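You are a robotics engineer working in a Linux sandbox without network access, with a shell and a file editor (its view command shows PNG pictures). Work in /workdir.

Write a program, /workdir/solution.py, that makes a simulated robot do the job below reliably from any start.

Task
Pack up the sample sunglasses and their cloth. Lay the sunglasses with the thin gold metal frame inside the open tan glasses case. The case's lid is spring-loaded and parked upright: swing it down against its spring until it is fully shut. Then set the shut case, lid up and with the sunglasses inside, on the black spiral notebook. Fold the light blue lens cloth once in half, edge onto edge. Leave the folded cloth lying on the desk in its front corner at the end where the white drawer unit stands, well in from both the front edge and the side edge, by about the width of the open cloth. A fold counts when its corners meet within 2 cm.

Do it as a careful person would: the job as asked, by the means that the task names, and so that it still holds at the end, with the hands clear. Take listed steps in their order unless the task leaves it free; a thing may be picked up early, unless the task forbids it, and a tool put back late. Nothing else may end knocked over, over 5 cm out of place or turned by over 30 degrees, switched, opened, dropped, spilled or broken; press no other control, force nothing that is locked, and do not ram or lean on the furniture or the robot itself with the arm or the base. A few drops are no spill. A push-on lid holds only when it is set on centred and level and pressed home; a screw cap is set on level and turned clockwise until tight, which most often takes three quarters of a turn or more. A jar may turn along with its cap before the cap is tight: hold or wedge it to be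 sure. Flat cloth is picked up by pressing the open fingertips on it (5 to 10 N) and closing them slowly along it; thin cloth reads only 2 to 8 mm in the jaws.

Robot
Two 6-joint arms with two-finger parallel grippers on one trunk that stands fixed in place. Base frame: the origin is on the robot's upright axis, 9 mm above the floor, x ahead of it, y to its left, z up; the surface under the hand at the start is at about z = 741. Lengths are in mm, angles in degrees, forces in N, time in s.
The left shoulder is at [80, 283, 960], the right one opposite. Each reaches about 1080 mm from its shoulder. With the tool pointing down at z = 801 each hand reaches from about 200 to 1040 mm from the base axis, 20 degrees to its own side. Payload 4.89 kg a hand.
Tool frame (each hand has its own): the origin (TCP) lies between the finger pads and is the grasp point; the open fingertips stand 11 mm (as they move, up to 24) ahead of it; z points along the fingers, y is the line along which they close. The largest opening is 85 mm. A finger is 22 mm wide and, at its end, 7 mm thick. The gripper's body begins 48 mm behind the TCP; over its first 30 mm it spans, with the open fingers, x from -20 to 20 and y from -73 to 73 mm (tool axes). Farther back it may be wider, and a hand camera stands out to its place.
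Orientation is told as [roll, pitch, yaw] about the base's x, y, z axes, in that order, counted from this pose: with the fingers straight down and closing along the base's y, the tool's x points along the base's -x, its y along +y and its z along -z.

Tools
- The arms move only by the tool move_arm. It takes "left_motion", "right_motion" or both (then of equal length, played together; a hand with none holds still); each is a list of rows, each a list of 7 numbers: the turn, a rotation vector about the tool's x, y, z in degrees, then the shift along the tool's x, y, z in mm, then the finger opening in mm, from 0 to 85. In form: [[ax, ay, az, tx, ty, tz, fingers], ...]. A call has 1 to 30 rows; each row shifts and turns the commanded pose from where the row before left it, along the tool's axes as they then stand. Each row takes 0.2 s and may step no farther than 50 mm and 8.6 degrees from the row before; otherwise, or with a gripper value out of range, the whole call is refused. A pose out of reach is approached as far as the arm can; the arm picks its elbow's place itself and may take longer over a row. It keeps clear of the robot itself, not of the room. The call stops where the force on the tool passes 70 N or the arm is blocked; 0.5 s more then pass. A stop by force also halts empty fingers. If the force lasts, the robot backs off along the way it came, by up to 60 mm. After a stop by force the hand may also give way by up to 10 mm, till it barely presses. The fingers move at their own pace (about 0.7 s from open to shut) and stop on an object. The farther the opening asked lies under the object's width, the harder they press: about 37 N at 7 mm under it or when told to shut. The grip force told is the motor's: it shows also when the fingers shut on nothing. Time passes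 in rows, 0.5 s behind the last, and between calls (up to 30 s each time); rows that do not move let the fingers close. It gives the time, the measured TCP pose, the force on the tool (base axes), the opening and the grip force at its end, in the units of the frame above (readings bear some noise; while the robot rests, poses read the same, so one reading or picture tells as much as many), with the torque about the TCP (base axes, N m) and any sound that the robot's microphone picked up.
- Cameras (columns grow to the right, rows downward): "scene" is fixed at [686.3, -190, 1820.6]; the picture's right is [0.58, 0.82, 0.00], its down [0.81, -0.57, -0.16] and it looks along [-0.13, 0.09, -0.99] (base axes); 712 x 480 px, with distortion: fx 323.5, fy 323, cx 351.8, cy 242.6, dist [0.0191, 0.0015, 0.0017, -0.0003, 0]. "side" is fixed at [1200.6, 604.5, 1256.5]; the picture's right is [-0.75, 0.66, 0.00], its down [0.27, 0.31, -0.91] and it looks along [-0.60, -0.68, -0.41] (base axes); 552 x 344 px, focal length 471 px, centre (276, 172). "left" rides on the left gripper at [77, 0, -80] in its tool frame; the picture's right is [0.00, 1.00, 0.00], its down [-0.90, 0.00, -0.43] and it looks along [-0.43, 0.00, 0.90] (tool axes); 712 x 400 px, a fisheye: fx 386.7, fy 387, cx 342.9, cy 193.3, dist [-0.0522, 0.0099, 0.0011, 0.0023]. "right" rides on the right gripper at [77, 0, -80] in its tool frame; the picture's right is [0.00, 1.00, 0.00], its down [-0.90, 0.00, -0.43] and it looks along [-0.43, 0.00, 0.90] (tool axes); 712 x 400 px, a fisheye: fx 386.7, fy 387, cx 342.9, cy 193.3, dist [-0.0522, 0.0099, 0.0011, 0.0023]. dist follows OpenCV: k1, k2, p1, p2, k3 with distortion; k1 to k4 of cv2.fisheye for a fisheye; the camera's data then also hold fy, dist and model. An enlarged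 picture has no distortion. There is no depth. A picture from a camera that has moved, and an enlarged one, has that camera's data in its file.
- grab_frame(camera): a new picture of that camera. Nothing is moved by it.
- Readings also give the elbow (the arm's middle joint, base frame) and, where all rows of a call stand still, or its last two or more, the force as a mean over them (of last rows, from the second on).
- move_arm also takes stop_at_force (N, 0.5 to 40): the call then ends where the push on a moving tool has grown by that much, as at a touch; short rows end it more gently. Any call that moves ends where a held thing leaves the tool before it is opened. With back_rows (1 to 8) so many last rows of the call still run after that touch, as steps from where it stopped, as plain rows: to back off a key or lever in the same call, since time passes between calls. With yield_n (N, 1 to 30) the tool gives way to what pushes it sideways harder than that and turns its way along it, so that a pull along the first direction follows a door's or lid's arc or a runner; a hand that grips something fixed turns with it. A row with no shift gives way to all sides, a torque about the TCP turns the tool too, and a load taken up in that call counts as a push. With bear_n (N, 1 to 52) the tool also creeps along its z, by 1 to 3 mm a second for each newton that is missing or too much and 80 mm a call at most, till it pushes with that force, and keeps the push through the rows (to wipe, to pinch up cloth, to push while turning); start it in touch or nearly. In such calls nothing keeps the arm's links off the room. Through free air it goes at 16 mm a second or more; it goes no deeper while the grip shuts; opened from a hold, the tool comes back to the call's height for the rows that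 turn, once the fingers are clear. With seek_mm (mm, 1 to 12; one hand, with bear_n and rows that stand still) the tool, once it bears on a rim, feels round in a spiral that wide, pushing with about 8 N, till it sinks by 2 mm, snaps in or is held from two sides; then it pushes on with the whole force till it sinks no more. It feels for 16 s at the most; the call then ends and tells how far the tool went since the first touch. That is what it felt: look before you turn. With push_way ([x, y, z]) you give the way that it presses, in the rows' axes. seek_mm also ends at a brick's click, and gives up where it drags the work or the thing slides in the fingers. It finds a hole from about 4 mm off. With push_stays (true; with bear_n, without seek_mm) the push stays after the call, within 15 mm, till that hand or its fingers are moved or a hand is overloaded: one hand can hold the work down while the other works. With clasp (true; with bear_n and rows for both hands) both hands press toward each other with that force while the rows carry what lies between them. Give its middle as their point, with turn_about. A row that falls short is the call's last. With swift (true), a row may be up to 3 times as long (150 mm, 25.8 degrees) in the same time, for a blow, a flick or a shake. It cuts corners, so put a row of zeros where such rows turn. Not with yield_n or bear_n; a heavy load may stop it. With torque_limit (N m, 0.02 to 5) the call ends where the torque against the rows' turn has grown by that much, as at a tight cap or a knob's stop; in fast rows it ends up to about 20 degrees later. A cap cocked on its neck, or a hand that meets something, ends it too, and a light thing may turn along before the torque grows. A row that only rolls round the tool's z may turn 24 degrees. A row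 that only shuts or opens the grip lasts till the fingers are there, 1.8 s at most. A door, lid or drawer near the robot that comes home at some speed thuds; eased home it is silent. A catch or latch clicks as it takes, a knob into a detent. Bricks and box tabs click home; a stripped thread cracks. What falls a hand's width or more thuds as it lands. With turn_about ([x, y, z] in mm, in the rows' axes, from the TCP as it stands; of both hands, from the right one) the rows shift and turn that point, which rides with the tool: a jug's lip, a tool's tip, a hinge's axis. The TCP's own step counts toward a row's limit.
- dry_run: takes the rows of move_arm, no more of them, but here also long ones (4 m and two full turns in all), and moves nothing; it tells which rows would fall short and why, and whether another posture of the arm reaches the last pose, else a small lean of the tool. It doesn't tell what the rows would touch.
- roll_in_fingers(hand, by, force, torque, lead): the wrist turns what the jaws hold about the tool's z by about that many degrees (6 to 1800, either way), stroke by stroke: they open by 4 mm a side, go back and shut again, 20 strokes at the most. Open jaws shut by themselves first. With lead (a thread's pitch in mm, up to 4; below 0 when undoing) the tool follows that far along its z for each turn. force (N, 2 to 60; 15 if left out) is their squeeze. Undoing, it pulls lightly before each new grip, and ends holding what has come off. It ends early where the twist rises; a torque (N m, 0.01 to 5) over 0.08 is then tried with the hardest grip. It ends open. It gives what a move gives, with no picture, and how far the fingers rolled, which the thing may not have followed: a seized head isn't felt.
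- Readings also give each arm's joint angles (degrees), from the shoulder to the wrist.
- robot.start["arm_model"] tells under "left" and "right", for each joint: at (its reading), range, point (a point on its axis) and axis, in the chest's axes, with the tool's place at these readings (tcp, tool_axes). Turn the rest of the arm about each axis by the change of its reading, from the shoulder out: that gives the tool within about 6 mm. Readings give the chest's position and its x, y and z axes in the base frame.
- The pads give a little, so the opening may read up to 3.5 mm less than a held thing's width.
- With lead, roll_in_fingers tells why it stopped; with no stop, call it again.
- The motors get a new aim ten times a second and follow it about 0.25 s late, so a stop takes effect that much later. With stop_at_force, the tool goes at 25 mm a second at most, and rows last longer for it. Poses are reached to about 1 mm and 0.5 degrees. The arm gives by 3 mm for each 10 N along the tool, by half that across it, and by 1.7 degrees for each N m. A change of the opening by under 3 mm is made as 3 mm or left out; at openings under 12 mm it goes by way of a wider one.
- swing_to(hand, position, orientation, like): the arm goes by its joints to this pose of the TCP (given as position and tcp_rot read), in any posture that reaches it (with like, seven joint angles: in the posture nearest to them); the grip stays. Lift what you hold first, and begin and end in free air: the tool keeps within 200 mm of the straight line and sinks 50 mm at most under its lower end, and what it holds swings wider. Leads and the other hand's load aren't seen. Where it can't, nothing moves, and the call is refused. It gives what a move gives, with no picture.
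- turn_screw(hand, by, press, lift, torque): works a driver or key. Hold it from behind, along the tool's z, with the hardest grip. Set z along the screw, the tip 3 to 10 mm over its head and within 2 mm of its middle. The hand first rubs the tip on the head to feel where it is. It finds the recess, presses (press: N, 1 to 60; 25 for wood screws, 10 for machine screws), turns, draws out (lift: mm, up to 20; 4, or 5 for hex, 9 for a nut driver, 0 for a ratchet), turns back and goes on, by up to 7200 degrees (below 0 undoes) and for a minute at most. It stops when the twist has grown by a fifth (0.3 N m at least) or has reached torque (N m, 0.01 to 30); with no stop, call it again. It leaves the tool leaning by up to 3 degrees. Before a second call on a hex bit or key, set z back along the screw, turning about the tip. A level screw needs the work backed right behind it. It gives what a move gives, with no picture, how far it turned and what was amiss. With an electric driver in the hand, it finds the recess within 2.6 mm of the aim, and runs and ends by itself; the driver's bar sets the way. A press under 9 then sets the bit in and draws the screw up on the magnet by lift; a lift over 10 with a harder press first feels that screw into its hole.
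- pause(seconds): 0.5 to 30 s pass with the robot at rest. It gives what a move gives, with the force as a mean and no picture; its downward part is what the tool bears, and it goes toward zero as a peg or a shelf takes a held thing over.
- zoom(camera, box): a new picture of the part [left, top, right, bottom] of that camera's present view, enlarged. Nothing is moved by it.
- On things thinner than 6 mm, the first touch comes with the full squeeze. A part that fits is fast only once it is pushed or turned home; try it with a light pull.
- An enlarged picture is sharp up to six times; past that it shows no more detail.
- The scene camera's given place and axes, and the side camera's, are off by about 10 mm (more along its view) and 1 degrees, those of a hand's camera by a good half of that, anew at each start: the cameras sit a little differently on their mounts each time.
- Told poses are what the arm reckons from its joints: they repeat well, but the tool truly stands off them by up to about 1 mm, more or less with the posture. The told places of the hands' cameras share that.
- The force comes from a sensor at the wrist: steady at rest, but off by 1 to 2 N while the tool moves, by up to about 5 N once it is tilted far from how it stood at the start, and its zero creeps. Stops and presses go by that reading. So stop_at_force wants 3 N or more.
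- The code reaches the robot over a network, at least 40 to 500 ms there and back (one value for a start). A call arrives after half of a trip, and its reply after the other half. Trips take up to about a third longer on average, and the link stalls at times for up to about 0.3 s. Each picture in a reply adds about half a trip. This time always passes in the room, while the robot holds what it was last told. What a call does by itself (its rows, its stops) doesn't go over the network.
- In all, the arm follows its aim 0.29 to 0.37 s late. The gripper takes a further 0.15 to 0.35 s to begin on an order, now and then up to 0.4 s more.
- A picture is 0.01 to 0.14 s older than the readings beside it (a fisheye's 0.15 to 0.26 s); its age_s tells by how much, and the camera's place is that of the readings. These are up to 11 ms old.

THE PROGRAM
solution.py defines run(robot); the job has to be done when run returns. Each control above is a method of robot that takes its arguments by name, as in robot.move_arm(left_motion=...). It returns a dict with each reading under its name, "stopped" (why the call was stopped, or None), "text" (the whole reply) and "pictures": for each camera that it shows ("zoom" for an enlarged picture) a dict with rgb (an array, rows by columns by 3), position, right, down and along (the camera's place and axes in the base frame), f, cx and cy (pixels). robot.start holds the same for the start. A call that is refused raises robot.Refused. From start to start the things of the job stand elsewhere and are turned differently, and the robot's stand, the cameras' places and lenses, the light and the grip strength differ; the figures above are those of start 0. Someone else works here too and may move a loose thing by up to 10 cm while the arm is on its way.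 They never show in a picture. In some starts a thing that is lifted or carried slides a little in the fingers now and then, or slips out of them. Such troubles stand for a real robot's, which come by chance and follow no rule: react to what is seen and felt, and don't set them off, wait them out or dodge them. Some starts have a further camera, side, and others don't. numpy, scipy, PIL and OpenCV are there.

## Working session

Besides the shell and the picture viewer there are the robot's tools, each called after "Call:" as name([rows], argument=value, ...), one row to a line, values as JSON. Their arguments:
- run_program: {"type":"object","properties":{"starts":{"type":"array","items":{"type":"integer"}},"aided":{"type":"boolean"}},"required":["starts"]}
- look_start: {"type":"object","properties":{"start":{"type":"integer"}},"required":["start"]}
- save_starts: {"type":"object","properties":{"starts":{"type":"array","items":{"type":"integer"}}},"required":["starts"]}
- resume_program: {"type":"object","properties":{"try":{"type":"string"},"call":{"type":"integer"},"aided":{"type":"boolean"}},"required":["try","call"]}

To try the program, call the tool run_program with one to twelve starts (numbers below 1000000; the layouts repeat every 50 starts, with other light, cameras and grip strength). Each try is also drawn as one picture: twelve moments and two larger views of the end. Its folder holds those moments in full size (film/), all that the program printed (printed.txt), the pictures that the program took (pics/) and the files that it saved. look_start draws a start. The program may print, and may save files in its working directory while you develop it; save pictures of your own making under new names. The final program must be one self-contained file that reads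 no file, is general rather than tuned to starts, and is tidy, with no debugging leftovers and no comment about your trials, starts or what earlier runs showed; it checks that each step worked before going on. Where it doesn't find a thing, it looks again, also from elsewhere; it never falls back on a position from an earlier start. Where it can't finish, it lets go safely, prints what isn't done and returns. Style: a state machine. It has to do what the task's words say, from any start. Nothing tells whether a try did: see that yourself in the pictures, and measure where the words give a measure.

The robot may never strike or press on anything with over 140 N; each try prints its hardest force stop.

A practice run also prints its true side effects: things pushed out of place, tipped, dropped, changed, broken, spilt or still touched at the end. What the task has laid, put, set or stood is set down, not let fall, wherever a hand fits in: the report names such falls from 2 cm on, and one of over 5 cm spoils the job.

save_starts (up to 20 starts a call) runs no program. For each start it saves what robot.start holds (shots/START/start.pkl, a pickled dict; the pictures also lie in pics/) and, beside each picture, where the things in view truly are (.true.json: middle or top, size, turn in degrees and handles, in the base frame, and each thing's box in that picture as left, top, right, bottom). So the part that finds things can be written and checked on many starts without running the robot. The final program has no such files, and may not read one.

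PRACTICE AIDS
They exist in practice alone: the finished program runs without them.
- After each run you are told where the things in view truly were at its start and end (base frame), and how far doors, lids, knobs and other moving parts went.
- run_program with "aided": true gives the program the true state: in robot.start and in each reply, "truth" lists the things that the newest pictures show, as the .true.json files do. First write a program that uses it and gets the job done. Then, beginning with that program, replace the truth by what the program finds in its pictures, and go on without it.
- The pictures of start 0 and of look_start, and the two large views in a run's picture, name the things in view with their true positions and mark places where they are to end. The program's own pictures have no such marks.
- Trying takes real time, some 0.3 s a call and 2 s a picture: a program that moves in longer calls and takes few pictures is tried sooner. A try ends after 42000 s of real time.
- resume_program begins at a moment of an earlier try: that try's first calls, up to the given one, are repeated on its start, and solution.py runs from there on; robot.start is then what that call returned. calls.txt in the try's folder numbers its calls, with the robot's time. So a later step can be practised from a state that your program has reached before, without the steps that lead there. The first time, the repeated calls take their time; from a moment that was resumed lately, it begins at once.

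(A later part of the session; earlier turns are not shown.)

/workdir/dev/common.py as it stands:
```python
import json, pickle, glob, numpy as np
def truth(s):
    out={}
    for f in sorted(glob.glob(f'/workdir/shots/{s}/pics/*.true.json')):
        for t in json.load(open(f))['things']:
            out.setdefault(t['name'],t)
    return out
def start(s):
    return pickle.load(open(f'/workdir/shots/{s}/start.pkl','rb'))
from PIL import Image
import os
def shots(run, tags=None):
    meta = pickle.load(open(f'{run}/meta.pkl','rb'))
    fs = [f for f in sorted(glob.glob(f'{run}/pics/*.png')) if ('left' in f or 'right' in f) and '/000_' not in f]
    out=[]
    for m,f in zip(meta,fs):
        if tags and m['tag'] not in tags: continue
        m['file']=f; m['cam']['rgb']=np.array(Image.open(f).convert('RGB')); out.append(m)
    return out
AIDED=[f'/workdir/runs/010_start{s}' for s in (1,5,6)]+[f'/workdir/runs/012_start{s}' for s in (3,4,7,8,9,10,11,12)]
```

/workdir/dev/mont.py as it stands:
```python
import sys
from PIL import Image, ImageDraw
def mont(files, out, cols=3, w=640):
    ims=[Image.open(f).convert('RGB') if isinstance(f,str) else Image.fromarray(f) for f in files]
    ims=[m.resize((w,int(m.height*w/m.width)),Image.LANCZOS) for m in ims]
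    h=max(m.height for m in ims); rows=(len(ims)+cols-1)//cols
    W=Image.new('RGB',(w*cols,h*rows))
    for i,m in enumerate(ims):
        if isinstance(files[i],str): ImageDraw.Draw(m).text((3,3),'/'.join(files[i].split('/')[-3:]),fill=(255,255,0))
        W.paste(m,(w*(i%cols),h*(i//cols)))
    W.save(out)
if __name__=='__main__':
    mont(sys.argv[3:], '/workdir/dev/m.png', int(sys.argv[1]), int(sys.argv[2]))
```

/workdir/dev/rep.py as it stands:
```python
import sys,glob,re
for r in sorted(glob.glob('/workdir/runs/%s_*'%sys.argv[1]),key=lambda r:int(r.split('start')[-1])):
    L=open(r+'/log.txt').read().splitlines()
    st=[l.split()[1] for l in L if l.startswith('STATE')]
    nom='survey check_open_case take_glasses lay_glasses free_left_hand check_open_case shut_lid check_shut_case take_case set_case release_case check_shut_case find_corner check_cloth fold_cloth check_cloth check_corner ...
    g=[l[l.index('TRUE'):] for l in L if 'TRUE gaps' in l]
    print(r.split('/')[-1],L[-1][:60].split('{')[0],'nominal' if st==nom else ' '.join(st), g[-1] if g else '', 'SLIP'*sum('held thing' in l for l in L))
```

Call:
run_program(starts=[15,16,17,18,19,21,22,23,24,25,27,28], aided=true)

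```text
start 15: the program ran to its end; ended at 222 s after 113 calls; force stops 0; side effects: none; picture: runs/020_start15/film.png
truly, at the start (base frame, mm): gold sunglasses middle [370.0, 270.0, 766.0], turned 38.0 degrees; tan case top [522.0, 223.0, 752.0], turned -125.0 degrees; tan case lid middle [572.0, 188.0, 808.0], turned to 100.0 degrees (shut 0.0, open 100.0); tan glasses case middle [522.0, 223.0, 760.0], turned -125.0 degrees; notebook middle [514.0, -37.0, 756.0], turned -109.0 degrees; lens cloth middle [460.0, -224.0, 750.0], its own corners [[388.0, -145.0, 750.0], [382.0, -295.0, 750.0], [531.0, -302.0, 750.0], [538.0, -152.0, 750.0]], 100% lying open; desk right corner top [459.0, -229.0, 750.0], turned -97.0 degrees; caliper slide middle [663.0, -183.0, 753.0], slid to 0.0 (shut 0.0, open 150.0); caliper middle [652.0, -250.0, 752.0], turned -97.0 degrees; eraser middle [678.0, -78.0, 756.0], turned -27.0 degrees; gold sunglasses outer arm middle [371.0, 289.0, 752.0], turned to 1.2 degrees (shut 0.0, open 86.0); black felt pen cap middle [750.0, 63.0, 756.0], turned -127.0 degrees; gold sunglasses inner arm middle [353.0, 271.0, 757.0], turned to -0.0 degrees (shut 0.0, open 86.0); ruler roller middle [881.0, 153.0, 759.0], turned to 0.1 degrees (shut 0.0, open 360.0); rolling ruler middle [900.0, 161.0, 760.0], turned -67.0 degrees; black felt pen middle [934.0, 390.0, 755.0], turned -55.0 degrees
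truly, at the end (base frame, mm): gold sunglasses middle [511.0, -38.0, 781.0], turned -15.0 degrees; tan case top [512.0, -37.0, 765.0], turned 162.0 degrees; tan case lid middle [512.0, -37.0, 800.0], turned to -0.0 degrees (shut 0.0, open 100.0); tan glasses case middle [512.0, -37.0, 773.0], turned 162.0 degrees; notebook middle [514.0, -37.0, 756.0], turned -109.0 degrees; lens cloth middle [450.0, -226.0, 752.0], its own corners [[490.0, -154.0, 750.0], [489.0, -296.0, 750.0], [480.0, -303.0, 750.0], [486.0, -153.0, 750.0]], 50% lying open; desk right corner top [459.0, -229.0, 750.0], turned -97.0 degrees; caliper middle [652.0, -250.0, 752.0], turned -97.0 degrees; caliper slide middle [663.0, -183.0, 753.0], slid to 0.0 (shut 0.0, open 150.0)
truly, parts that move: tan case lid turns from 0 (shut) to 100 (open) degrees: 100 at the start, -0 to 100 on the way, -0 at the end; caliper slide slides from 0 (shut) to 150 (open) mm: 0 at the start, 0 to 0 on the way, 0 at the end; gold sunglasses outer arm turns from 0 (shut) to 86 (open) degrees: 1.2 at the start, 1.2 to 1.5 on the way, 1.3 at the end; gold sunglasses inner arm turns from 0 (shut) to 86 (open) degrees: -0 at the start, -0 to -0 on the way, -0 at the end; ruler roller turns from 0 (shut) to 360 (open) degrees: 0.1 at the start, 0.1 to 0.1 on the way, 0.1 at the end

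start 16: the program ran to its end; ended at 275 s after 151 calls; force stops 0; side effects: none; picture: runs/020_start16/film.png
truly, at the start (base frame, mm): gold sunglasses middle [379.0, 227.0, 770.0], turned 122.0 degrees; tan case top [575.0, 451.0, 757.0], turned -150.0 degrees; tan case lid middle [605.0, 398.0, 812.0], turned to 100.0 degrees (shut 0.0, open 100.0); tan glasses case middle [575.0, 451.0, 765.0], turned -150.0 degrees; notebook middle [527.0, 14.0, 761.0], turned -55.0 degrees; lens cloth middle [507.0, -213.0, 754.0], its own corners [[430.0, -140.0, 754.0], [434.0, -290.0, 754.0], [584.0, -286.0, 754.0], [580.0, -136.0, 754.0]], 100% lying open; desk right corner top [507.0, -218.0, 754.0], turned -92.0 degrees; caliper slide middle [706.0, -158.0, 757.0], slid to 0.0 (shut 0.0, open 150.0); eraser middle [714.0, -52.0, 760.0], turned -22.0 degrees; caliper middle [701.0, -225.0, 757.0], turned -92.0 degrees; black felt pen cap middle [776.0, 94.0, 761.0], turned -123.0 degrees; black felt pen middle [936.0, 433.0, 760.0], turned -51.0 degrees; sunglasses sketch middle [928.0, 536.0, 754.0], its own corners [[756.0, 575.0, 754.0], [846.0, 379.0, 754.0], [1100.0, 497.0, 754.0], [1009.0, 692.0, 754.0]], 100% lying open
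truly, at the end (base frame, mm): gold sunglasses middle [529.0, 12.0, 786.0], turned -145.0 degrees; tan case top [527.0, 10.0, 770.0], turned -145.0 degrees; tan case lid middle [527.0, 10.0, 804.0], turned to -0.0 degrees (shut 0.0, open 100.0); tan glasses case middle [527.0, 10.0, 778.0], turned -145.0 degrees; notebook middle [527.0, 14.0, 761.0], turned -55.0 degrees; lens cloth middle [498.0, -213.0, 756.0], its own corners [[530.0, -139.0, 755.0], [538.0, -281.0, 755.0], [538.0, -286.0, 754.0], [530.0, -136.0, 754.0]], 52% lying open; desk right corner top [507.0, -218.0, 754.0], turned -92.0 degrees; caliper middle [701.0, -225.0, 757.0], turned -92.0 degrees; caliper slide middle [706.0, -158.0, 757.0], slid to 0.0 (shut 0.0, open 150.0)
truly, parts that move: tan case lid turns from 0 (shut) to 100 (open) degrees: 100 at the start, -0 to 100 on the way, -0 at the end; caliper slide slides from 0 (shut) to 150 (open) mm: 0 at the start, 0 to 0 on the way, 0 at the end; gold sunglasses inner arm turns from 0 (shut) to 86 (open) degrees: -0 at the start, -0 to -0 on the way, -0 at the end; gold sunglasses outer arm turns from 0 (shut) to 86 (open) degrees: 1.2 at the start, 1.2 to 1.8 on the way, 1.3 at the end; ruler roller turns from 0 (shut) to 360 (open) degrees: 0.1 at the start, 0.1 to 0.1 on the way, 0.1 at the end

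start 17: the program ran to its end; ended at 281 s after 140 calls; force stops 0; side effects: none; picture: runs/020_start17/film.png
truly, at the start (base frame, mm): gold sunglasses middle [395.0, 520.0, 768.0], turned 172.0 degrees; tan case top [501.0, 310.0, 755.0], turned -154.0 degrees; tan case lid middle [527.0, 255.0, 810.0], turned to 100.0 degrees (shut 0.0, open 100.0); tan glasses case middle [501.0, 310.0, 763.0], turned -154.0 degrees; notebook middle [453.0, 71.0, 759.0], turned -60.0 degrees; lens cloth middle [522.0, -136.0, 752.0], its own corners [[437.0, -72.0, 752.0], [458.0, -220.0, 752.0], [607.0, -199.0, 752.0], [585.0, -51.0, 752.0]], 100% lying open; desk right corner top [522.0, -141.0, 752.0], turned -86.0 degrees; caliper slide middle [713.0, -58.0, 755.0], slid to 0.0 (shut 0.0, open 150.0); caliper middle [716.0, -126.0, 755.0], turned -86.0 degrees; eraser middle [709.0, 48.0, 758.0], turned -16.0 degrees; gold sunglasses inner arm middle [406.0, 507.0, 760.0], turned to -0.0 degrees (shut 0.0, open 86.0); gold sunglasses outer arm middle [381.0, 508.0, 755.0], turned to 1.2 degrees (shut 0.0, open 86.0); black felt pen cap middle [754.0, 200.0, 759.0], turned -116.0 degrees
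truly, at the end (base frame, mm): gold sunglasses middle [452.0, 66.0, 784.0], turned -146.0 degrees; tan case top [450.0, 69.0, 768.0], turned -150.0 degrees; tan case lid middle [450.0, 69.0, 802.0], turned to -0.0 degrees (shut 0.0, open 100.0); tan glasses case middle [450.0, 69.0, 776.0], turned -150.0 degrees; notebook middle [453.0, 71.0, 759.0], turned -60.0 degrees; lens cloth middle [510.0, -137.0, 754.0], its own corners [[537.0, -62.0, 753.0], [555.0, -202.0, 753.0], [556.0, -207.0, 752.0], [536.0, -58.0, 752.0]], 52% lying open; desk right corner top [522.0, -141.0, 752.0], turned -86.0 degrees
truly, parts that move: tan case lid turns from 0 (shut) to 100 (open) degrees: 100 at the start, -0 to 100 on the way, -0 at the end; caliper slide slides from 0 (shut) to 150 (open) mm: 0 at the start, 0 to 0 on the way, 0 at the end; gold sunglasses inner arm turns from 0 (shut) to 86 (open) degrees: -0 at the start, -0 to 0.1 on the way, -0 at the end; gold sunglasses outer arm turns from 0 (shut) to 86 (open) degrees: 1.2 at the start, 1.2 to 1.9 on the way, 1.3 at the end; ruler roller turns from 0 (shut) to 360 (open) degrees: 0.1 at the start, 0.1 to 0.1 on the way, 0.1 at the end

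start 18: the program ran to its end; ended at 219 s after 115 calls; force stops 0; side effects: none; picture: runs/020_start18/film.png
truly, at the start (base frame, mm): gold sunglasses middle [359.0, 366.0, 761.0], turned -105.0 degrees; tan case top [498.0, 203.0, 748.0], turned -148.0 degrees; tan case lid middle [531.0, 152.0, 803.0], turned to 100.0 degrees (shut 0.0, open 100.0); tan glasses case middle [498.0, 203.0, 756.0], turned -148.0 degrees; notebook middle [457.0, 7.0, 752.0], turned 2.0 degrees; lens cloth middle [494.0, -192.0, 745.0], its own corners [[411.0, -125.0, 745.0], [427.0, -274.0, 745.0], [576.0, -259.0, 746.0], [560.0, -110.0, 745.0]], 100% lying open; desk right corner top [494.0, -197.0, 745.0], turned -88.0 degrees; caliper slide middle [688.0, -122.0, 748.0], slid to 0.0 (shut 0.0, open 150.0); caliper middle [688.0, -189.0, 748.0], turned -88.0 degrees; ruler roller middle [854.0, 243.0, 754.0], turned to 0.1 degrees (shut 0.0, open 360.0); rolling ruler middle [872.0, 254.0, 755.0], turned -59.0 degrees; black felt pen middle [872.0, 485.0, 751.0], turned -47.0 degrees; black felt pen cap middle [738.0, 135.0, 752.0], turned -118.0 degrees; eraser middle [688.0, -15.0, 751.0], turned -18.0 degrees; sports frame study sheet middle [924.0, 298.0, 745.0], its own corners [[778.0, 396.0, 746.0], [793.0, 180.0, 745.0], [1071.0, 200.0, 745.0], [1056.0, 415.0, 746.0]], 100% lying open; sunglasses sketch middle [855.0, 587.0, 745.0], its own corners [[680.0, 613.0, 745.0], [786.0, 424.0, 745.0], [1030.0, 561.0, 745.0], [924.0, 749.0, 746.0]], 100% lying open
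truly, at the end (base frame, mm): gold sunglasses middle [464.0, -1.0, 777.0], turned -87.0 degrees; tan case top [460.0, -3.0, 761.0], turned -88.0 degrees; tan case lid middle [460.0, -3.0, 795.0], turned to -0.0 degrees (shut 0.0, open 100.0); tan glasses case middle [460.0, -3.0, 769.0], turned -88.0 degrees; notebook middle [457.0, 7.0, 752.0], turned 2.0 degrees; lens cloth middle [484.0, -194.0, 747.0], its own corners [[512.0, -119.0, 746.0], [527.0, -262.0, 754.0], [528.0, -264.0, 746.0], [511.0, -115.0, 745.0]], 53% lying open; desk right corner top [494.0, -197.0, 745.0], turned -88.0 degrees; caliper middle [688.0, -189.0, 748.0], turned -88.0 degrees
truly, parts that move: tan case lid turns from 0 (shut) to 100 (open) degrees: 100 at the start, -0 to 100 on the way, -0 at the end; caliper slide slides from 0 (shut) to 150 (open) mm: 0 at the start, 0 to 0 on the way, 0 at the end; ruler roller turns from 0 (shut) to 360 (open) degrees: 0.1 at the start, 0.1 to 0.1 on the way, 0.1 at the end; gold sunglasses inner arm turns from 0 (shut) to 86 (open) degrees: -0 at the start, -0 to 0.1 on the way, -0 at the end; gold sunglasses outer arm turns from 0 (shut) to 86 (open) degrees: 1.2 at the start, 1.2 to 1.5 on the way, 1.3 at the end

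start 19: the program ran to its end; ended at 214 s after 102 calls; force stops 0; side effects: none; picture: runs/020_start19/film.png
truly, at the start (base frame, mm): gold sunglasses middle [438.0, 250.0, 773.0], turned -73.0 degrees; tan case top [595.0, 317.0, 760.0], turned -158.0 degrees; tan case lid middle [618.0, 260.0, 816.0], turned to 100.0 degrees (shut 0.0, open 100.0); tan glasses case middle [595.0, 317.0, 768.0], turned -158.0 degrees; notebook middle [423.0, -25.0, 764.0], turned 122.0 degrees; lens cloth middle [501.0, -237.0, 758.0], its own corners [[426.0, -163.0, 758.0], [427.0, -313.0, 758.0], [577.0, -312.0, 758.0], [576.0, -162.0, 758.0]], 100% lying open; desk right corner top [501.0, -242.0, 757.0], turned -94.0 degrees; gold sunglasses inner arm middle [445.0, 266.0, 765.0], turned to -0.0 degrees (shut 0.0, open 86.0); gold sunglasses outer arm middle [455.0, 243.0, 760.0], turned to 1.2 degrees (shut 0.0, open 86.0); caliper slide middle [702.0, -187.0, 760.0], slid to 0.0 (shut 0.0, open 150.0); caliper middle [695.0, -254.0, 760.0], turned -94.0 degrees; eraser middle [712.0, -81.0, 764.0], turned -24.0 degrees
truly, at the end (base frame, mm): gold sunglasses middle [427.0, -29.0, 789.0], turned 38.0 degrees; tan case top [421.0, -25.0, 773.0], turned -148.0 degrees; tan case lid middle [421.0, -25.0, 807.0], turned to -0.0 degrees (shut 0.0, open 100.0); tan glasses case middle [421.0, -25.0, 781.0], turned -148.0 degrees; notebook middle [423.0, -25.0, 764.0], turned 122.0 degrees; lens cloth middle [490.0, -239.0, 759.0], its own corners [[524.0, -166.0, 758.0], [530.0, -308.0, 758.0], [528.0, -314.0, 758.0], [524.0, -164.0, 758.0]], 52% lying open; desk right corner top [501.0, -242.0, 757.0], turned -94.0 degrees; caliper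 middle [695.0, -254.0, 760.0], turned -94.0 degrees; caliper slide middle [702.0, -187.0, 760.0], slid to 0.0 (shut 0.0, open 150.0)
truly, parts that move: tan case lid turns from 0 (shut) to 100 (open) degrees: 100 at the start, -0 to 100 on the way, -0 at the end; gold sunglasses inner arm turns from 0 (shut) to 86 (open) degrees: -0 at the start, -0 to -0 on the way, -0 at the end; gold sunglasses outer arm turns from 0 (shut) to 86 (open) degrees: 1.2 at the start, 1.2 to 1.5 on the way, 1.3 at the end; caliper slide slides from 0 (shut) to 150 (open) mm: 0 at the start, 0 to 0 on the way, 0 at the end; ruler roller turns from 0 (shut) to 360 (open) degrees: 0.1 at the start, 0.1 to 0.1 on the way, 0.1 at the end

start 21: the program ran to its end; ended at 220 s after 103 calls; force stops 0; side effects: none; picture: runs/020_start21/film.png
truly, at the start (base frame, mm): gold sunglasses middle [346.0, 389.0, 762.0], turned -168.0 degrees; tan case top [487.0, 265.0, 748.0], turned -157.0 degrees; tan case lid middle [511.0, 208.0, 804.0], turned to 100.0 degrees (shut 0.0, open 100.0); tan glasses case middle [487.0, 265.0, 757.0], turned -157.0 degrees; notebook middle [504.0, 64.0, 752.0], turned -86.0 degrees; lens cloth middle [516.0, -136.0, 746.0], its own corners [[430.0, -74.0, 746.0], [453.0, -222.0, 746.0], [601.0, -199.0, 746.0], [579.0, -51.0, 746.0]], 100% lying open; desk right corner top [516.0, -141.0, 746.0], turned -85.0 degrees; caliper middle [710.0, -125.0, 748.0], turned -85.0 degrees; caliper slide middle [707.0, -57.0, 749.0], slid to 0.0 (shut 0.0, open 150.0); gold sunglasses inner arm middle [361.0, 381.0, 753.0], turned to -0.0 degrees (shut 0.0, open 86.0); gold sunglasses outer arm middle [337.0, 373.0, 748.0], turned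 to 1.2 degrees (shut 0.0, open 86.0); eraser middle [701.0, 49.0, 752.0], turned -15.0 degrees; black felt pen cap middle [745.0, 201.0, 752.0], turned -115.0 degrees; ruler roller middle [855.0, 315.0, 755.0], turned to 0.1 degrees (shut 0.0, open 360.0); rolling ruler middle [873.0, 327.0, 756.0], turned -56.0 degrees
truly, at the end (base frame, mm): gold sunglasses middle [505.0, 62.0, 777.0], turned -175.0 degrees; tan case top [504.0, 64.0, 761.0], turned -177.0 degrees; tan case lid middle [504.0, 64.0, 796.0], turned to -0.0 degrees (shut 0.0, open 100.0); tan glasses case middle [504.0, 64.0, 770.0], turned -177.0 degrees; notebook middle [504.0, 64.0, 752.0], turned -86.0 degrees; lens cloth middle [504.0, -139.0, 748.0], its own corners [[530.0, -63.0, 746.0], [549.0, -204.0, 746.0], [550.0, -208.0, 746.0], [529.0, -60.0, 746.0]], 53% lying open; desk right corner top [516.0, -141.0, 746.0], turned -85.0 degrees; black felt pen cap middle [745.0, 201.0, 752.0], turned -115.0 degrees
truly, parts that move: tan case lid turns from 0 (shut) to 100 (open) degrees: 100 at the start, -0 to 100 on the way, -0 at the end; caliper slide slides from 0 (shut) to 150 (open) mm: 0 at the start, 0 to 0 on the way, 0 at the end; gold sunglasses inner arm turns from 0 (shut) to 86 (open) degrees: -0 at the start, -0 to -0 on the way, -0 at the end; gold sunglasses outer arm turns from 0 (shut) to 86 (open) degrees: 1.2 at the start, 1.1 to 1.5 on the way, 1.3 at the end; ruler roller turns from 0 (shut) to 360 (open) degrees: 0.1 at the start, 0.1 to 0.1 on the way, 0.1 at the end

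start 22: the program ran to its end; ended at 98 s after 53 calls; force stops 0; side effects: none; picture: runs/020_start22/film.png
truly, at the start (base frame, mm): gold sunglasses middle [376.0, 379.0, 768.0], turned -95.0 degrees; tan case top [514.0, 268.0, 754.0], turned -136.0 degrees; tan case lid middle [556.0, 224.0, 810.0], turned to 100.0 degrees (shut 0.0, open 100.0); tan glasses case middle [514.0, 268.0, 763.0], turned -136.0 degrees; notebook middle [461.0, 70.0, 758.0], turned -103.0 degrees; lens cloth middle [457.0, -161.0, 752.0], its own corners [[378.0, -91.0, 752.0], [386.0, -240.0, 752.0], [536.0, -232.0, 752.0], [528.0, -82.0, 752.0]], 100% lying open; desk right corner top [457.0, -166.0, 752.0], turned -91.0 degrees; caliper slide middle [655.0, -101.0, 755.0], slid to 0.0 (shut 0.0, open 150.0); caliper middle [651.0, -168.0, 754.0], turned -91.0 degrees; eraser middle [660.0, 5.0, 758.0], turned -21.0 degrees; gold sunglasses inner arm middle [389.0, 391.0, 759.0], turned to -0.0 degrees (shut 0.0, open 86.0); gold sunglasses outer arm middle [389.0, 366.0, 755.0], turned to 1.2 degrees (shut 0.0, open 86.0); black felt pen middle [868.0, 496.0, 757.0], turned -49.0 degrees; sunglasses sketch middle [856.0, 599.0, 752.0], its own corners [[683.0, 633.0, 752.0], [779.0, 440.0, 752.0], [1029.0, 564.0, 752.0], [933.0, 758.0, 752.0]], 100% lying open; black felt pen cap middle [717.0, 153.0, 759.0], turned -121.0 degrees; ruler roller middle [839.0, 255.0, 761.0], turned to 0.1 degrees (shut 0.0, open 360.0)
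truly, at the end (base frame, mm): gold sunglasses middle [390.0, 342.0, 771.0], turned -94.0 degrees; tan case top [514.0, 268.0, 754.0], turned -136.0 degrees; tan case lid middle [556.0, 224.0, 810.0], turned to 100.0 degrees (shut 0.0, open 100.0); tan glasses case middle [514.0, 268.0, 763.0], turned -136.0 degrees; notebook middle [461.0, 70.0, 758.0], turned -103.0 degrees; lens cloth middle [457.0, -161.0, 752.0], its own corners [[378.0, -91.0, 752.0], [386.0, -240.0, 752.0], [536.0, -232.0, 752.0], [528.0, -82.0, 752.0]], 100% lying open; desk right corner top [457.0, -166.0, 752.0], turned -91.0 degrees; sunglasses sketch middle [856.0, 599.0, 752.0], its own corners [[683.0, 633.0, 752.0], [779.0, 440.0, 752.0], [1029.0, 564.0, 752.0], [933.0, 758.0, 752.0]], 100% lying open; black felt pen middle [868.0, 496.0, 757.0], turned -49.0 degrees; caliper middle [651.0, -168.0, 754.0], turned -91.0 degrees
truly, parts that move: tan case lid turns from 0 (shut) to 100 (open) degrees: 100 at the start, 100 to 100 on the way, 100 at the end; caliper slide slides from 0 (shut) to 150 (open) mm: 0 at the start, 0 to 0 on the way, 0 at the end; gold sunglasses inner arm turns from 0 (shut) to 86 (open) degrees: -0 at the start, -0 to -0 on the way, -0 at the end; gold sunglasses outer arm turns from 0 (shut) to 86 (open) degrees: 1.2 at the start, 1.2 to 5.6 on the way, 5.2 at the end; ruler roller turns from 0 (shut) to 360 (open) degrees: 0.1 at the start, 0.1 to 0.1 on the way, 0.1 at the end
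Stopped because no picture shows the gold sunglasses. Not done: lay the sunglasses in the case; shut the lid; set the case on the notebook; fold the cloth and leave it in the desk's corner.

start 23: the program ran to its end; ended at 223 s after 102 calls; force stops 0; side effects: none; picture: runs/020_start23/film.png
truly, at the start (base frame, mm): gold sunglasses middle [391.0, 453.0, 757.0], turned -179.0 degrees; tan case top [468.0, 277.0, 743.0], turned -165.0 degrees; tan case lid middle [484.0, 218.0, 799.0], turned to 100.0 degrees (shut 0.0, open 100.0); tan glasses case middle [468.0, 277.0, 752.0], turned -165.0 degrees; notebook middle [457.0, -13.0, 747.0], turned 66.0 degrees; lens cloth middle [500.0, -222.0, 741.0], its own corners [[423.0, -149.0, 741.0], [427.0, -299.0, 741.0], [577.0, -295.0, 741.0], [573.0, -145.0, 741.0]], 100% lying open; desk right corner top [500.0, -227.0, 741.0], turned -92.0 degrees; caliper slide middle [699.0, -167.0, 744.0], slid to 0.0 (shut 0.0, open 150.0); eraser middle [707.0, -61.0, 747.0], turned -22.0 degrees; caliper middle [694.0, -234.0, 743.0], turned -92.0 degrees; gold sunglasses inner arm middle [404.0, 442.0, 748.0], turned to -0.0 degrees (shut 0.0, open 86.0); black felt pen middle [928.0, 424.0, 746.0], turned -51.0 degrees; gold sunglasses outer arm middle [379.0, 439.0, 743.0], turned to 1.2 degrees (shut 0.0, open 86.0); sunglasses sketch middle [919.0, 527.0, 741.0], its own corners [[747.0, 566.0, 741.0], [838.0, 370.0, 741.0], [1091.0, 488.0, 741.0], [1000.0, 684.0, 741.0]], 100% lying open; black felt pen cap middle [769.0, 85.0, 747.0], turned -123.0 degrees; ruler roller middle [893.0, 184.0, 750.0], turned to 0.1 degrees (shut 0.0, open 360.0)
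truly, at the end (base frame, mm): gold sunglasses middle [453.0, -12.0, 772.0], turned 157.0 degrees; tan case top [454.0, -11.0, 756.0], turned 156.0 degrees; tan case lid middle [454.0, -11.0, 791.0], turned to -0.0 degrees (shut 0.0, open 100.0); tan glasses case middle [454.0, -11.0, 765.0], turned 156.0 degrees; notebook middle [457.0, -13.0, 747.0], turned 66.0 degrees; lens cloth middle [490.0, -223.0, 743.0], its own corners [[523.0, -150.0, 741.0], [530.0, -293.0, 741.0], [530.0, -296.0, 741.0], [522.0, -147.0, 741.0]], 53% lying open; desk right corner top [500.0, -227.0, 741.0], turned -92.0 degrees; caliper middle [694.0, -234.0, 743.0], turned -92.0 degrees; caliper slide middle [699.0, -167.0, 744.0], slid to 0.0 (shut 0.0, open 150.0)
truly, parts that move: tan case lid turns from 0 (shut) to 100 (open) degrees: 100 at the start, -0 to 100 on the way, -0 at the end; caliper slide slides from 0 (shut) to 150 (open) mm: 0 at the start, 0 to 0 on the way, 0 at the end; gold sunglasses inner arm turns from 0 (shut) to 86 (open) degrees: -0 at the start, -0 to 0.1 on the way, -0 at the end; gold sunglasses outer arm turns from 0 (shut) to 86 (open) degrees: 1.2 at the start, 1.2 to 1.6 on the way, 1.3 at the end; ruler roller turns from 0 (shut) to 360 (open) degrees: 0.1 at the start, 0.1 to 0.1 on the way, 0.1 at the end

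start 24: the program ran to its end; ended at 236 s after 103 calls; force stops 0; side effects: lens cloth on the floor; picture: runs/020_start24/film.png
truly, at the start (base frame, mm): gold sunglasses middle [349.0, 160.0, 771.0], turned 110.0 degrees; tan case top [511.0, 351.0, 758.0], turned -141.0 degrees; tan case lid middle [550.0, 304.0, 813.0], turned to 100.0 degrees (shut 0.0, open 100.0); tan glasses case middle [511.0, 351.0, 766.0], turned -141.0 degrees; notebook middle [543.0, 110.0, 762.0], turned -174.0 degrees; lens cloth middle [542.0, -87.0, 755.0], its own corners [[455.0, -27.0, 755.0], [482.0, -174.0, 755.0], [629.0, -147.0, 755.0], [602.0, 0.0, 755.0]], 100% lying open; desk right corner top [542.0, -92.0, 755.0], turned -84.0 degrees; caliper slide middle [730.0, -2.0, 758.0], slid to 0.0 (shut 0.0, open 150.0); caliper middle [735.0, -69.0, 758.0], turned -84.0 degrees; eraser middle [722.0, 104.0, 761.0], turned -14.0 degrees; gold sunglasses inner arm middle [343.0, 144.0, 763.0], turned to -0.0 degrees (shut 0.0, open 86.0); gold sunglasses outer arm middle [332.0, 167.0, 758.0], turned to 1.2 degrees (shut 0.0, open 86.0); black felt pen cap middle [761.0, 257.0, 762.0], turned -114.0 degrees; black felt pen middle [866.0, 617.0, 761.0], turned -42.0 degrees; ruler roller middle [868.0, 374.0, 764.0], turned to 0.1 degrees (shut 0.0, open 360.0); rolling ruler middle [885.0, 387.0, 765.0], turned -54.0 degrees
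truly, at the end (base frame, mm): gold sunglasses middle [546.0, 110.0, 787.0], turned -82.0 degrees; tan case top [542.0, 108.0, 771.0], turned -84.0 degrees; tan case lid middle [542.0, 108.0, 805.0], turned to -0.0 degrees (shut 0.0, open 100.0); tan glasses case middle [542.0, 108.0, 779.0], turned -84.0 degrees; notebook middle [543.0, 110.0, 762.0], turned -174.0 degrees; lens cloth middle [734.0, -339.0, 12.0], its own corners [[637.0, -316.0, 9.0], [701.0, -342.0, 11.0], [821.0, -375.0, 18.0], [772.0, -252.0, 5.0]], 74% lying open; desk right corner top [542.0, -92.0, 755.0], turned -84.0 degrees; gold sunglasses outer arm middle [561.0, 100.0, 773.0], turned to 1.2 degrees (shut 0.0, open 86.0); gold sunglasses inner arm middle [555.0, 124.0, 778.0], turned to -0.0 degrees (shut 0.0, open 86.0); caliper slide middle [730.0, -2.0, 758.0], slid to 0.0 (shut 0.0, open 150.0); eraser middle [722.0, 104.0, 761.0], turned -14.0 degrees; black felt pen cap middle [761.0, 257.0, 762.0], turned -114.0 degrees; caliper middle [735.0, -69.0, 758.0], turned -84.0 degrees
truly, parts that move: tan case lid turns from 0 (shut) to 100 (open) degrees: 100 at the start, -0 to 100 on the way, -0 at the end; caliper slide slides from 0 (shut) to 150 (open) mm: 0 at the start, 0 to 0 on the way, 0 at the end; gold sunglasses inner arm turns from 0 (shut) to 86 (open) degrees: -0 at the start, -0 to 0.1 on the way, -0 at the end; gold sunglasses outer arm turns from 0 (shut) to 86 (open) degrees: 1.2 at the start, 1.2 to 1.6 on the way, 1.2 at the end; ruler roller turns from 0 (shut) to 360 (open) degrees: 0.1 at the start, 0.1 to 0.1 on the way, 0.1 at the end; top drawer slides from 0 (shut) to 475 (open) mm: 0 at the start, 0 to 0 on the way, 0 at the end; second drawer slides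 from 0 (shut) to 475 (open) mm: 0 at the start, 0 to 0 on the way, 0 at the end
Stopped because no picture shows the lens cloth. Not done: fold the cloth and leave it in the desk's corner.

start 25: the program ran to its end; ended at 226 s after 103 calls; force stops 0; side effects: none; picture: runs/020_start25/film.png
truly, at the start (base frame, mm): gold sunglasses middle [492.0, 150.0, 766.0], turned -179.0 degrees; tan case top [357.0, 286.0, 753.0], turned -162.0 degrees; tan case lid middle [376.0, 228.0, 808.0], turned to 100.0 degrees (shut 0.0, open 100.0); tan glasses case middle [357.0, 286.0, 761.0], turned -162.0 degrees; notebook middle [398.0, 28.0, 757.0], turned -93.0 degrees; lens cloth middle [463.0, -158.0, 750.0], its own corners [[385.0, -86.0, 750.0], [392.0, -236.0, 750.0], [541.0, -229.0, 750.0], [534.0, -79.0, 750.0]], 100% lying open; desk right corner top [463.0, -163.0, 750.0], turned -91.0 degrees; caliper slide middle [661.0, -99.0, 753.0], slid to 0.0 (shut 0.0, open 150.0); caliper middle [657.0, -166.0, 753.0], turned -91.0 degrees; eraser middle [667.0, 8.0, 756.0], turned -21.0 degrees; gold sunglasses inner arm middle [505.0, 139.0, 758.0], turned to -0.0 degrees (shut 0.0, open 86.0); gold sunglasses outer arm middle [480.0, 136.0, 753.0], turned to 1.2 degrees (shut 0.0, open 86.0); black felt pen cap middle [726.0, 154.0, 757.0], turned -122.0 degrees
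truly, at the end (base frame, mm): gold sunglasses middle [395.0, 25.0, 782.0], turned 178.0 degrees; tan case top [395.0, 27.0, 766.0], turned 177.0 degrees; tan case lid middle [395.0, 27.0, 800.0], turned to -0.0 degrees (shut 0.0, open 100.0); tan glasses case middle [395.0, 27.0, 774.0], turned 177.0 degrees; notebook middle [398.0, 28.0, 757.0], turned -93.0 degrees; lens cloth middle [454.0, -159.0, 752.0], its own corners [[487.0, -85.0, 751.0], [494.0, -228.0, 751.0], [495.0, -232.0, 750.0], [486.0, -82.0, 750.0]], 53% lying open; desk right corner top [463.0, -163.0, 750.0], turned -91.0 degrees; caliper middle [657.0, -166.0, 753.0], turned -91.0 degrees
truly, parts that move: tan case lid turns from 0 (shut) to 100 (open) degrees: 100 at the start, -0 to 100 on the way, -0 at the end; caliper slide slides from 0 (shut) to 150 (open) mm: 0 at the start, 0 to 0 on the way, 0 at the end; gold sunglasses inner arm turns from 0 (shut) to 86 (open) degrees: -0 at the start, -0 to 0.1 on the way, -0 at the end; gold sunglasses outer arm turns from 0 (shut) to 86 (open) degrees: 1.2 at the start, 1.2 to 1.6 on the way, 1.3 at the end; ruler roller turns from 0 (shut) to 360 (open) degrees: 0.1 at the start, 0.1 to 0.1 on the way, 0.1 at the end

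start 27: the program ran to its end; ended at 217 s after 103 calls; force stops 0; side effects: none; picture: runs/020_start27/film.png
truly, at the start (base frame, mm): gold sunglasses middle [410.0, 355.0, 760.0], turned 15.0 degrees; tan case top [538.0, 190.0, 746.0], turned -138.0 degrees; tan case lid middle [579.0, 145.0, 802.0], turned to 100.0 degrees (shut 0.0, open 100.0); tan glasses case middle [538.0, 190.0, 755.0], turned -138.0 degrees; notebook middle [507.0, -29.0, 750.0], turned 108.0 degrees; lens cloth middle [467.0, -237.0, 744.0], its own corners [[391.0, -163.0, 744.0], [394.0, -313.0, 744.0], [544.0, -310.0, 744.0], [541.0, -160.0, 744.0]], 100% lying open; desk right corner top [467.0, -242.0, 744.0], turned -93.0 degrees; caliper middle [661.0, -250.0, 746.0], turned -93.0 degrees; caliper slide middle [667.0, -183.0, 747.0], slid to 0.0 (shut 0.0, open 150.0); eraser middle [675.0, -77.0, 750.0], turned -23.0 degrees; ruler roller middle [862.0, 167.0, 753.0], turned to 0.1 degrees (shut 0.0, open 360.0); rolling ruler middle [881.0, 176.0, 754.0], turned -63.0 degrees; black felt pen middle [899.0, 407.0, 749.0], turned -51.0 degrees; black felt pen cap middle [738.0, 69.0, 751.0], turned -123.0 degrees; gold sunglasses outer arm middle [418.0, 372.0, 747.0], turned to 1.2 degrees (shut 0.0, open 86.0); glass cleaner spray trigger middle [1095.0, -353.0, 969.0], turned to -0.0 degrees (shut 0.0, open 20.0)
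truly, at the end (base frame, mm): gold sunglasses middle [501.0, -37.0, 776.0], turned 20.0 degrees; tan case top [505.0, -29.0, 759.0], turned -162.0 degrees; tan case lid middle [505.0, -29.0, 794.0], turned to -0.0 degrees (shut 0.0, open 100.0); tan glasses case middle [505.0, -29.0, 768.0], turned -162.0 degrees; notebook middle [507.0, -29.0, 750.0], turned 108.0 degrees; lens cloth middle [457.0, -239.0, 746.0], its own corners [[489.0, -165.0, 745.0], [497.0, -307.0, 744.0], [497.0, -312.0, 744.0], [489.0, -162.0, 744.0]], 52% lying open; desk right corner top [467.0, -242.0, 744.0], turned -93.0 degrees; caliper middle [661.0, -250.0, 746.0], turned -93.0 degrees; caliper slide middle [667.0, -183.0, 747.0], slid to 0.0 (shut 0.0, open 150.0)
truly, parts that move: tan case lid turns from 0 (shut) to 100 (open) degrees: 100 at the start, -0 to 100 on the way, -0 at the end; caliper slide slides from 0 (shut) to 150 (open) mm: 0 at the start, 0 to 0 on the way, 0 at the end; ruler roller turns from 0 (shut) to 360 (open) degrees: 0.1 at the start, 0.1 to 0.1 on the way, 0.1 at the end; gold sunglasses outer arm turns from 0 (shut) to 86 (open) degrees: 1.2 at the start, 1.2 to 1.5 on the way, 1.3 at the end; glass cleaner spray trigger turns from 0 (shut) to 20 (open) degrees: -0 at the start, -0 to -0 on the way, -0 at the end; gold sunglasses inner arm turns from 0 (shut) to 86 (open) degrees: -0 at the start, -0 to -0 on the way, -0 at the end

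start 28: the program ran to its end; ended at 537 s after 215 calls; force stops 0; side effects: none; picture: runs/020_start28/film.png
truly, at the start (base frame, mm): gold sunglasses middle [289.0, 281.0, 761.0], turned 130.0 degrees; tan case top [502.0, 211.0, 748.0], turned -111.0 degrees; tan case lid middle [559.0, 190.0, 804.0], turned to 100.0 degrees (shut 0.0, open 100.0); tan glasses case middle [502.0, 211.0, 756.0], turned -111.0 degrees; notebook middle [337.0, -31.0, 752.0], turned -89.0 degrees; lens cloth middle [450.0, -227.0, 746.0], its own corners [[368.0, -160.0, 746.0], [384.0, -309.0, 746.0], [533.0, -294.0, 746.0], [517.0, -144.0, 746.0]], 100% lying open; desk right corner top [451.0, -232.0, 745.0], turned -88.0 degrees; caliper slide middle [645.0, -156.0, 748.0], slid to 0.0 (shut 0.0, open 150.0); caliper middle [644.0, -224.0, 748.0], turned -88.0 degrees; eraser middle [644.0, -50.0, 752.0], turned -18.0 degrees; black felt pen cap middle [695.0, 100.0, 752.0], turned -118.0 degrees; ruler roller middle [810.0, 209.0, 754.0], turned to 0.1 degrees (shut 0.0, open 360.0); rolling ruler middle [828.0, 219.0, 756.0], turned -59.0 degrees; black felt pen middle [827.0, 451.0, 751.0], turned -46.0 degrees; gold sunglasses inner arm middle [288.0, 264.0, 753.0], turned to -0.0 degrees (shut 0.0, open 86.0); gold sunglasses outer arm middle [270.0, 282.0, 748.0], turned to 1.2 degrees (shut 0.0, open 86.0)
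truly, at the end (base frame, mm): gold sunglasses middle [341.0, -38.0, 777.0], turned -179.0 degrees; tan case top [335.0, -34.0, 761.0], turned -179.0 degrees; tan case lid middle [335.0, -34.0, 795.0], turned to -0.0 degrees (shut 0.0, open 100.0); tan glasses case middle [335.0, -34.0, 769.0], turned -179.0 degrees; notebook middle [337.0, -31.0, 752.0], turned -89.0 degrees; lens cloth middle [436.0, -214.0, 755.0], its own corners [[415.0, -158.0, 754.0], [417.0, -265.0, 758.0], [435.0, -287.0, 756.0], [466.0, -172.0, 746.0]], 34% lying open; desk right corner top [451.0, -232.0, 745.0], turned -88.0 degrees; caliper middle [644.0, -224.0, 748.0], turned -88.0 degrees; caliper slide middle [645.0, -156.0, 748.0], slid to 0.0 (shut 0.0, open 150.0); gold sunglasses inner arm middle [355.0, -50.0, 768.0], turned to -0.0 degrees (shut 0.0, open 86.0); eraser middle [644.0, -50.0, 752.0], turned -18.0 degrees; gold sunglasses outer arm middle [330.0, -53.0, 763.0], turned to 1.2 degrees (shut 0.0, open 86.0); black felt pen cap middle [695.0, 100.0, 752.0], turned -118.0 degrees
truly, parts that move: tan case lid turns from 0 (shut) to 100 (open) degrees: 100 at the start, -0 to 100 on the way, -0 at the end; caliper slide slides from 0 (shut) to 150 (open) mm: 0 at the start, 0 to 0 on the way, 0 at the end; ruler roller turns from 0 (shut) to 360 (open) degrees: 0.1 at the start, 0.1 to 0.1 on the way, 0.1 at the end; gold sunglasses inner arm turns from 0 (shut) to 86 (open) degrees: -0 at the start, -0 to -0 on the way, -0 at the end; gold sunglasses outer arm turns from 0 (shut) to 86 (open) degrees: 1.2 at the start, 1.2 to 1.5 on the way, 1.2 at the end
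Stopped because no progress at 'check_cloth'. Not done: fold the cloth and leave it in the desk's corner.
```

```bash
cd /workdir && python3 dev/rep.py 020
```

```text
020_start15 END 222.2  survey check_open_case take_glasses lay_glasses free_left_hand check_open_case shut_lid check_shut_case take_case set_case release_case check_shut_case find_corner check_cloth fold_cloth check_cloth fold_cloth check_cloth check_corners check_shut_case TRUE gaps [ 4. -1.  0.] [9. 7. 0.] top 9 
020_start16 END 274.5  survey check_open_case take_glasses lay_glasses free_left_hand check_open_case take_glasses check_open_case take_glasses check_open_case shut_lid check_shut_case take_case release_case check_shut_case take_case set_case release_case check_shut_case find_corner check_cloth fold_cloth check_cloth check_corners check_shut_case TRUE gaps [ 0. -3.  1.] [0. 5. 1.] top 9 
020_start17 END 281.1  survey check_open_case take_glasses lay_glasses free_left_hand check_open_case take_glasses free_left_hand check_open_case take_glasses free_left_hand check_open_case shut_lid check_shut_case take_case set_case release_case check_shut_case find_corner check_cloth fold_cloth check_cloth check_corners check_shut_case TRUE gaps [ 1. -4.  1.] [-1.  5.  1.] top 9 
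020_start18 END 219.4  survey check_open_case take_glasses lay_glasses free_left_hand check_open_case shut_lid check_shut_case take_case set_case release_case check_shut_case find_corner check_cloth fold_cloth check_cloth check_corners check_cloth check_corners check_shut_case TRUE gaps [ 1. -4.  1.] [-1.  2.  8.] top 9 
020_start19 END 214.0  nominal TRUE gaps [ 0. -2.  0.] [2. 6. 0.] top 8 
020_start21 END 219.3  nominal TRUE gaps [ 1. -3.  0.] [-1.  4.  0.] top 9 
020_start22   97.6 r [479.4, -399.7, 1050.1] [-0.1, 0.2, -0.2] F [-0.3,  survey check_open_case take_glasses lay_glasses free_left_hand check_open_case take_glasses  SLIP
020_start23 END 222.9  nominal TRUE gaps [ 1. -3.  0.] [0. 3. 0.] top 9 
020_start24   236.0 r [470.0, 18.6, 1098.1] [-0.2, 17.0, -0.1] F [-0.6,  survey check_open_case take_glasses lay_glasses free_left_hand check_open_case shut_lid check_shut_case take_case set_case release_case check_shut_case find_corner check_cloth slide_cloth check_cloth TRUE gaps [-135.  -64.    4.] [-120.   33.   -7.] top 35 
020_start25 END 225.6  nominal TRUE gaps [ 1. -3.  1.] [-1.  4.  1.] top 9 
020_start27 END 216.6  nominal TRUE gaps [ 0. -3.  1.] [0. 5. 0.] top 9 
020_start28   537.1 r [499.7, -203.2, 946.7] [45.1, 0.1, 103.8] F [-0.4, survey check_open_case take_glasses lay_glasses free_left_hand check_open_case shut_lid check_shut_case take_case set_case release_case check_shut_case find_corner check_cloth fold_cloth check_cloth fold_cloth check_cloth fold_cloth check_cloth fold_cloth check_cloth fold_cloth check_cloth fold_cloth check_cloth fold_cloth check_cloth fold_cloth check_cloth fold_cloth check_cloth fold_cloth check_cloth TRUE gaps [-40. -10.   7.] [-19.  14.   8.] top 29 
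```

```bash
cd /workdir && grep -h "  corner" runs/020*/log.txt | sed 's/np.float64//g;s/array//g' | cut -c1-170; for s in 15 28; do echo == $s; awk '/STATE check_cloth/{f=1} f' runs/020_start$s/log.txt | grep -v "pic\|MOVED" | head -19 | cut -c1-175; done; echo == 22; awk '/STATE take_glasses/{f=1} f' runs/020_start22/log.txt | grep -v "pic\|cal" | sed -n '9,18p' | cut -c1-175; cd dev; python3 - <<'E'
from lib import *
a=[m['file'] for m in shots('/workdir/runs/020_start24',['find_corner'])][:1]
for s in (15,28):
    S=shots(f'/workdir/runs/020_start{s}',['check_cloth','fold_cloth']); a+=[m['file'] for m in S[1:3]]
a+=[shots('/workdir/runs/020_start22',['take_glasses'])[3]['file']]
mont(a,'m.png',3,640)
E
```

```text
   corner Spot(centre=([ 251. , -390.7,  750.4]), yaw=(-6.5), score=np.float32(631.6119)) (([188.3, 184.2,  -0.4]), -7.0)
   corner Spot(centre=([ 309.7, -395.3,  754.9]), yaw=(-2.0), score=np.float32(602.2988)) (([191. , 184.1,  -0.9]), -2.0)
   corner Spot(centre=([ 345.6, -341.3,  753. ]), yaw=(4.5), score=np.float32(430.96887)) (([191.6, 185.9,  -1. ]), 4.0)
   corner Spot(centre=([ 309.2, -389.5,  746.1]), yaw=(2.0), score=np.float32(561.50757)) (([191.4, 185.9,  -1.1]), 2.0)
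   corner Spot(centre=([ 299.2, -415.5,  758.2]), yaw=(-3.5), score=np.float32(442.11478)) (([190.8, 185.5,  -1.2]), -4.0)
   corner Spot(centre=([ 341. , -344.1,  746.8]), yaw=(5.0), score=np.float32(511.16696)) (([192.1, 187.1,  -0.8]), 5.0)
   corner Spot(centre=([ 302. , -406. ,  741.5]), yaw=(-2.0), score=np.float32(604.23126)) (([191.6, 185.8,  -0.5]), -2.0)
   corner Spot(centre=([ 584.9, -635.2,  755.9]), yaw=(6.0), score=np.float32(278.75446)) (([ 14.1, 544.8,  -0.9]), 6.0)
   corner Spot(centre=([ 269.9, -344.5,  750.9]), yaw=(-1.0), score=np.float32(550.6216)) (([189.9, 184.8,  -0.9]), -1.0)
   corner Spot(centre=([ 268.4, -418.7,  744.6]), yaw=(-2.5), score=np.float32(390.62988)) (([190.7, 185.2,  -0.6]), -3.0)
   corner Spot(centre=([ 270.9, -424.8,  746. ]), yaw=(2.5), score=np.float32(609.60187)) (([188.3, 184.7,  -1. ]), 2.0)
== 15
STATE check_cloth desk 750.4 100 
  147.7 r [510.9, -223.5, 971.0] [0.1, 16.7, 0.1] F [-0.2, 0.5, -1.2] open 85.3 0.0  
   cloth (array([ 460.4, -223.5,  750.4]), np.float64(-2.6), array([149.5, 149.6]), np.float64(0.97)) TRUE gaps [-150.    7.    0.] [-149.    7.    0.] top 0
STATE fold_cloth desk 750.4 100 
  152.0 r [391.0, -220.2, 819.0] [0.0, 0.2, 87.2] F [-0.1, -0.1, -0.8] open 25.6 0.1  
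   fit 81 moved [-1.   0.1] 0.2 score 0.96
  153.6 r [388.9, -220.3, 785.3] [0.1, -0.3, 87.6] F [0.3, 0.4, -0.7] open 25.6 0.1  
  155.8 r [390.7, -219.9, 774.8] [0.1, -0.2, 87.6] F [-0.1, -0.2, 0.0] open 25.6 0.2 {'stop_at_force': 3} stopped in row 8 (right hand): the force on the tool changed by as mu
  168.5 r [390.1, -221.1, 774.9] [-0.1, 0.0, 87.6] F [-0.1, 0.1, 1.1] open 2.1 3.5 {'bear_n': 7} 
  169.5 r [390.0, -219.8, 777.2] [0.0, 0.0, 87.6] F [-0.4, 0.1, -1.1] open 2.1 3.8  
  171.4 r [390.2, -219.8, 777.3] [0.0, 0.0, 87.6] F [-0.3, 0.5, -0.9] open 14.1 0.0  
  173.2 r [390.2, -219.6, 817.1] [0.0, 0.0, 87.6] F [0.1, 0.1, -1.2] open 14.1 0.0  
STATE check_cloth desk 750.4 100 
  174.7 r [390.0, -219.8, 900.7] [-0.1, 0.0, 87.6] F [0.4, 0.2, -0.8] open 14.1 0.0  
  178.5 r [511.4, -223.4, 970.2] [-0.3, 17.3, -0.2] F [-0.2, 0.3, -0.9] open 85.3 0.1  
   cloth (array([ 448.4, -223.3,  750.4]), np.float64(-2.9), array([149.7, 150.6]), np.float64(0.93)) TRUE gaps [-147.    4.   18.] [-146.   11.   15.] top 18
STATE fold_cloth desk 750.4 100 
  183.0 r [381.2, -219.1, 818.2] [-0.1, -0.1, 87.0] F [-0.1, 0.6, 0.0] open 24.4 0.1  
   fit 82 moved [-1.1  0.6] -0.1 score 0.72
== 28
STATE check_cloth desk 746.0 100 
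  148.5 r [501.0, -225.2, 967.0] [0.3, 17.0, 0.3] F [0.4, 0.0, -0.1] open 85.3 0.0  
   cloth (array([ 450.8, -226.2,  746. ]), np.float64(6.2), array([150.1, 150.5]), np.float64(0.97)) TRUE gaps [-149.  -16.    0.] [-149.  -15.    0.] top 0
STATE fold_cloth desk 746.0 100 
  153.0 r [381.8, -233.2, 814.5] [0.1, -0.1, 95.9] F [-0.4, 0.5, 0.3] open 25.2 0.1  
   fit 81 moved [-0.6  0.4] 0.1 score 0.91
  154.4 r [381.1, -233.4, 780.4] [-0.2, 0.3, 96.4] F [-0.3, 0.5, -0.2] open 25.2 0.0  
  156.4 r [381.7, -233.2, 770.6] [0.0, -0.2, 96.3] F [0.7, 0.0, 1.3] open 25.2 0.1 {'stop_at_force': 3} stopped in row 7 (right hand): the force on the tool changed by as muc
  167.4 r [381.5, -233.0, 770.6] [0.0, 0.0, 96.3] F [-0.1, -0.2, 6.2] open 2.0 3.9 {'bear_n': 7} 
  168.2 r [381.3, -234.2, 772.7] [0.1, 0.0, 96.3] F [-0.1, 0.3, -0.2] open 2.0 4.3  
  170.1 r [381.3, -234.3, 772.9] [0.1, 0.0, 96.3] F [0.4, 0.2, 0.1] open 13.9 0.2  
  172.0 r [380.9, -234.2, 813.7] [0.1, 0.0, 96.3] F [0.0, -0.1, -0.7] open 13.9 0.0  
STATE check_cloth desk 746.0 100 
  173.5 r [380.2, -234.3, 896.2] [0.1, 0.0, 96.3] F [-0.3, 0.1, 0.3] open 13.9 0.0  
  177.4 r [501.9, -226.2, 966.9] [0.1, 17.0, 0.0] F [0.0, 0.0, -0.2] open 85.3 0.0  
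   cloth (array([ 438.4, -228.3,  746. ]), np.float64(6.7), array([151., 151.]), np.float64(0.93)) TRUE gaps [-144.  -20.   17.] [-147.  -13.   16.] top 17
STATE fold_cloth desk 746.0 100 
  182.1 r [371.0, -235.8, 813.7] [-0.2, 0.0, 96.7] F [-0.2, -0.2, 0.5] open 24.9 0.0  
   fit 81 moved [0.3 1. ] -0.2 score 0.75
== 22
  52.7 l [373.1, 349.3, 772.1] [0.0, 0.0, 85.6] F [0.5, -0.2, 1.3] open 54.4 0.2 {'stop_at_force': 3} stopped in row 25 (left hand): the force on the tool changed by as muc
  55.2 l [373.1, 349.5, 780.1] [0.0, 0.0, 85.1] F [0.3, 0.3, -0.1] open 54.4 0.0  
  58.0 l [373.1, 349.5, 780.1] [0.0, 0.0, 85.1] F [0.1, 0.1, 0.0] open 33.9 17.2  
      INHAND gold sunglasses [-29.7  -1.4  12.1] -1 2
  60.1 l [372.9, 349.1, 815.7] [0.0, 0.0, 85.1] F [0.1, 0.1, -0.3] open 33.9 17.3  
      MOVED gold sunglasses [376. 379. 768.] [377. 379. 804.] -96.0 2 
      INHAND gold sunglasses [-30.1  -1.5  11.7] -1 2
STATE lay_glasses desk 752.9 100 Hold(yaw=np.float64(85.41179465259859), roll=0, pitch=0, lens=-1, away=-1)
  62.5 l [431.9, 297.6, 817.3] [-5.1, -0.3, 63.7] F [-0.3, 0.7, -0.2] open 32.0 0.2  stopped in row 8 (left hand): the held thing left the tool; the comman
      MOVED gold sunglasses [377. 379. 804.] [392. 341. 773.] -96.0 104 
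```

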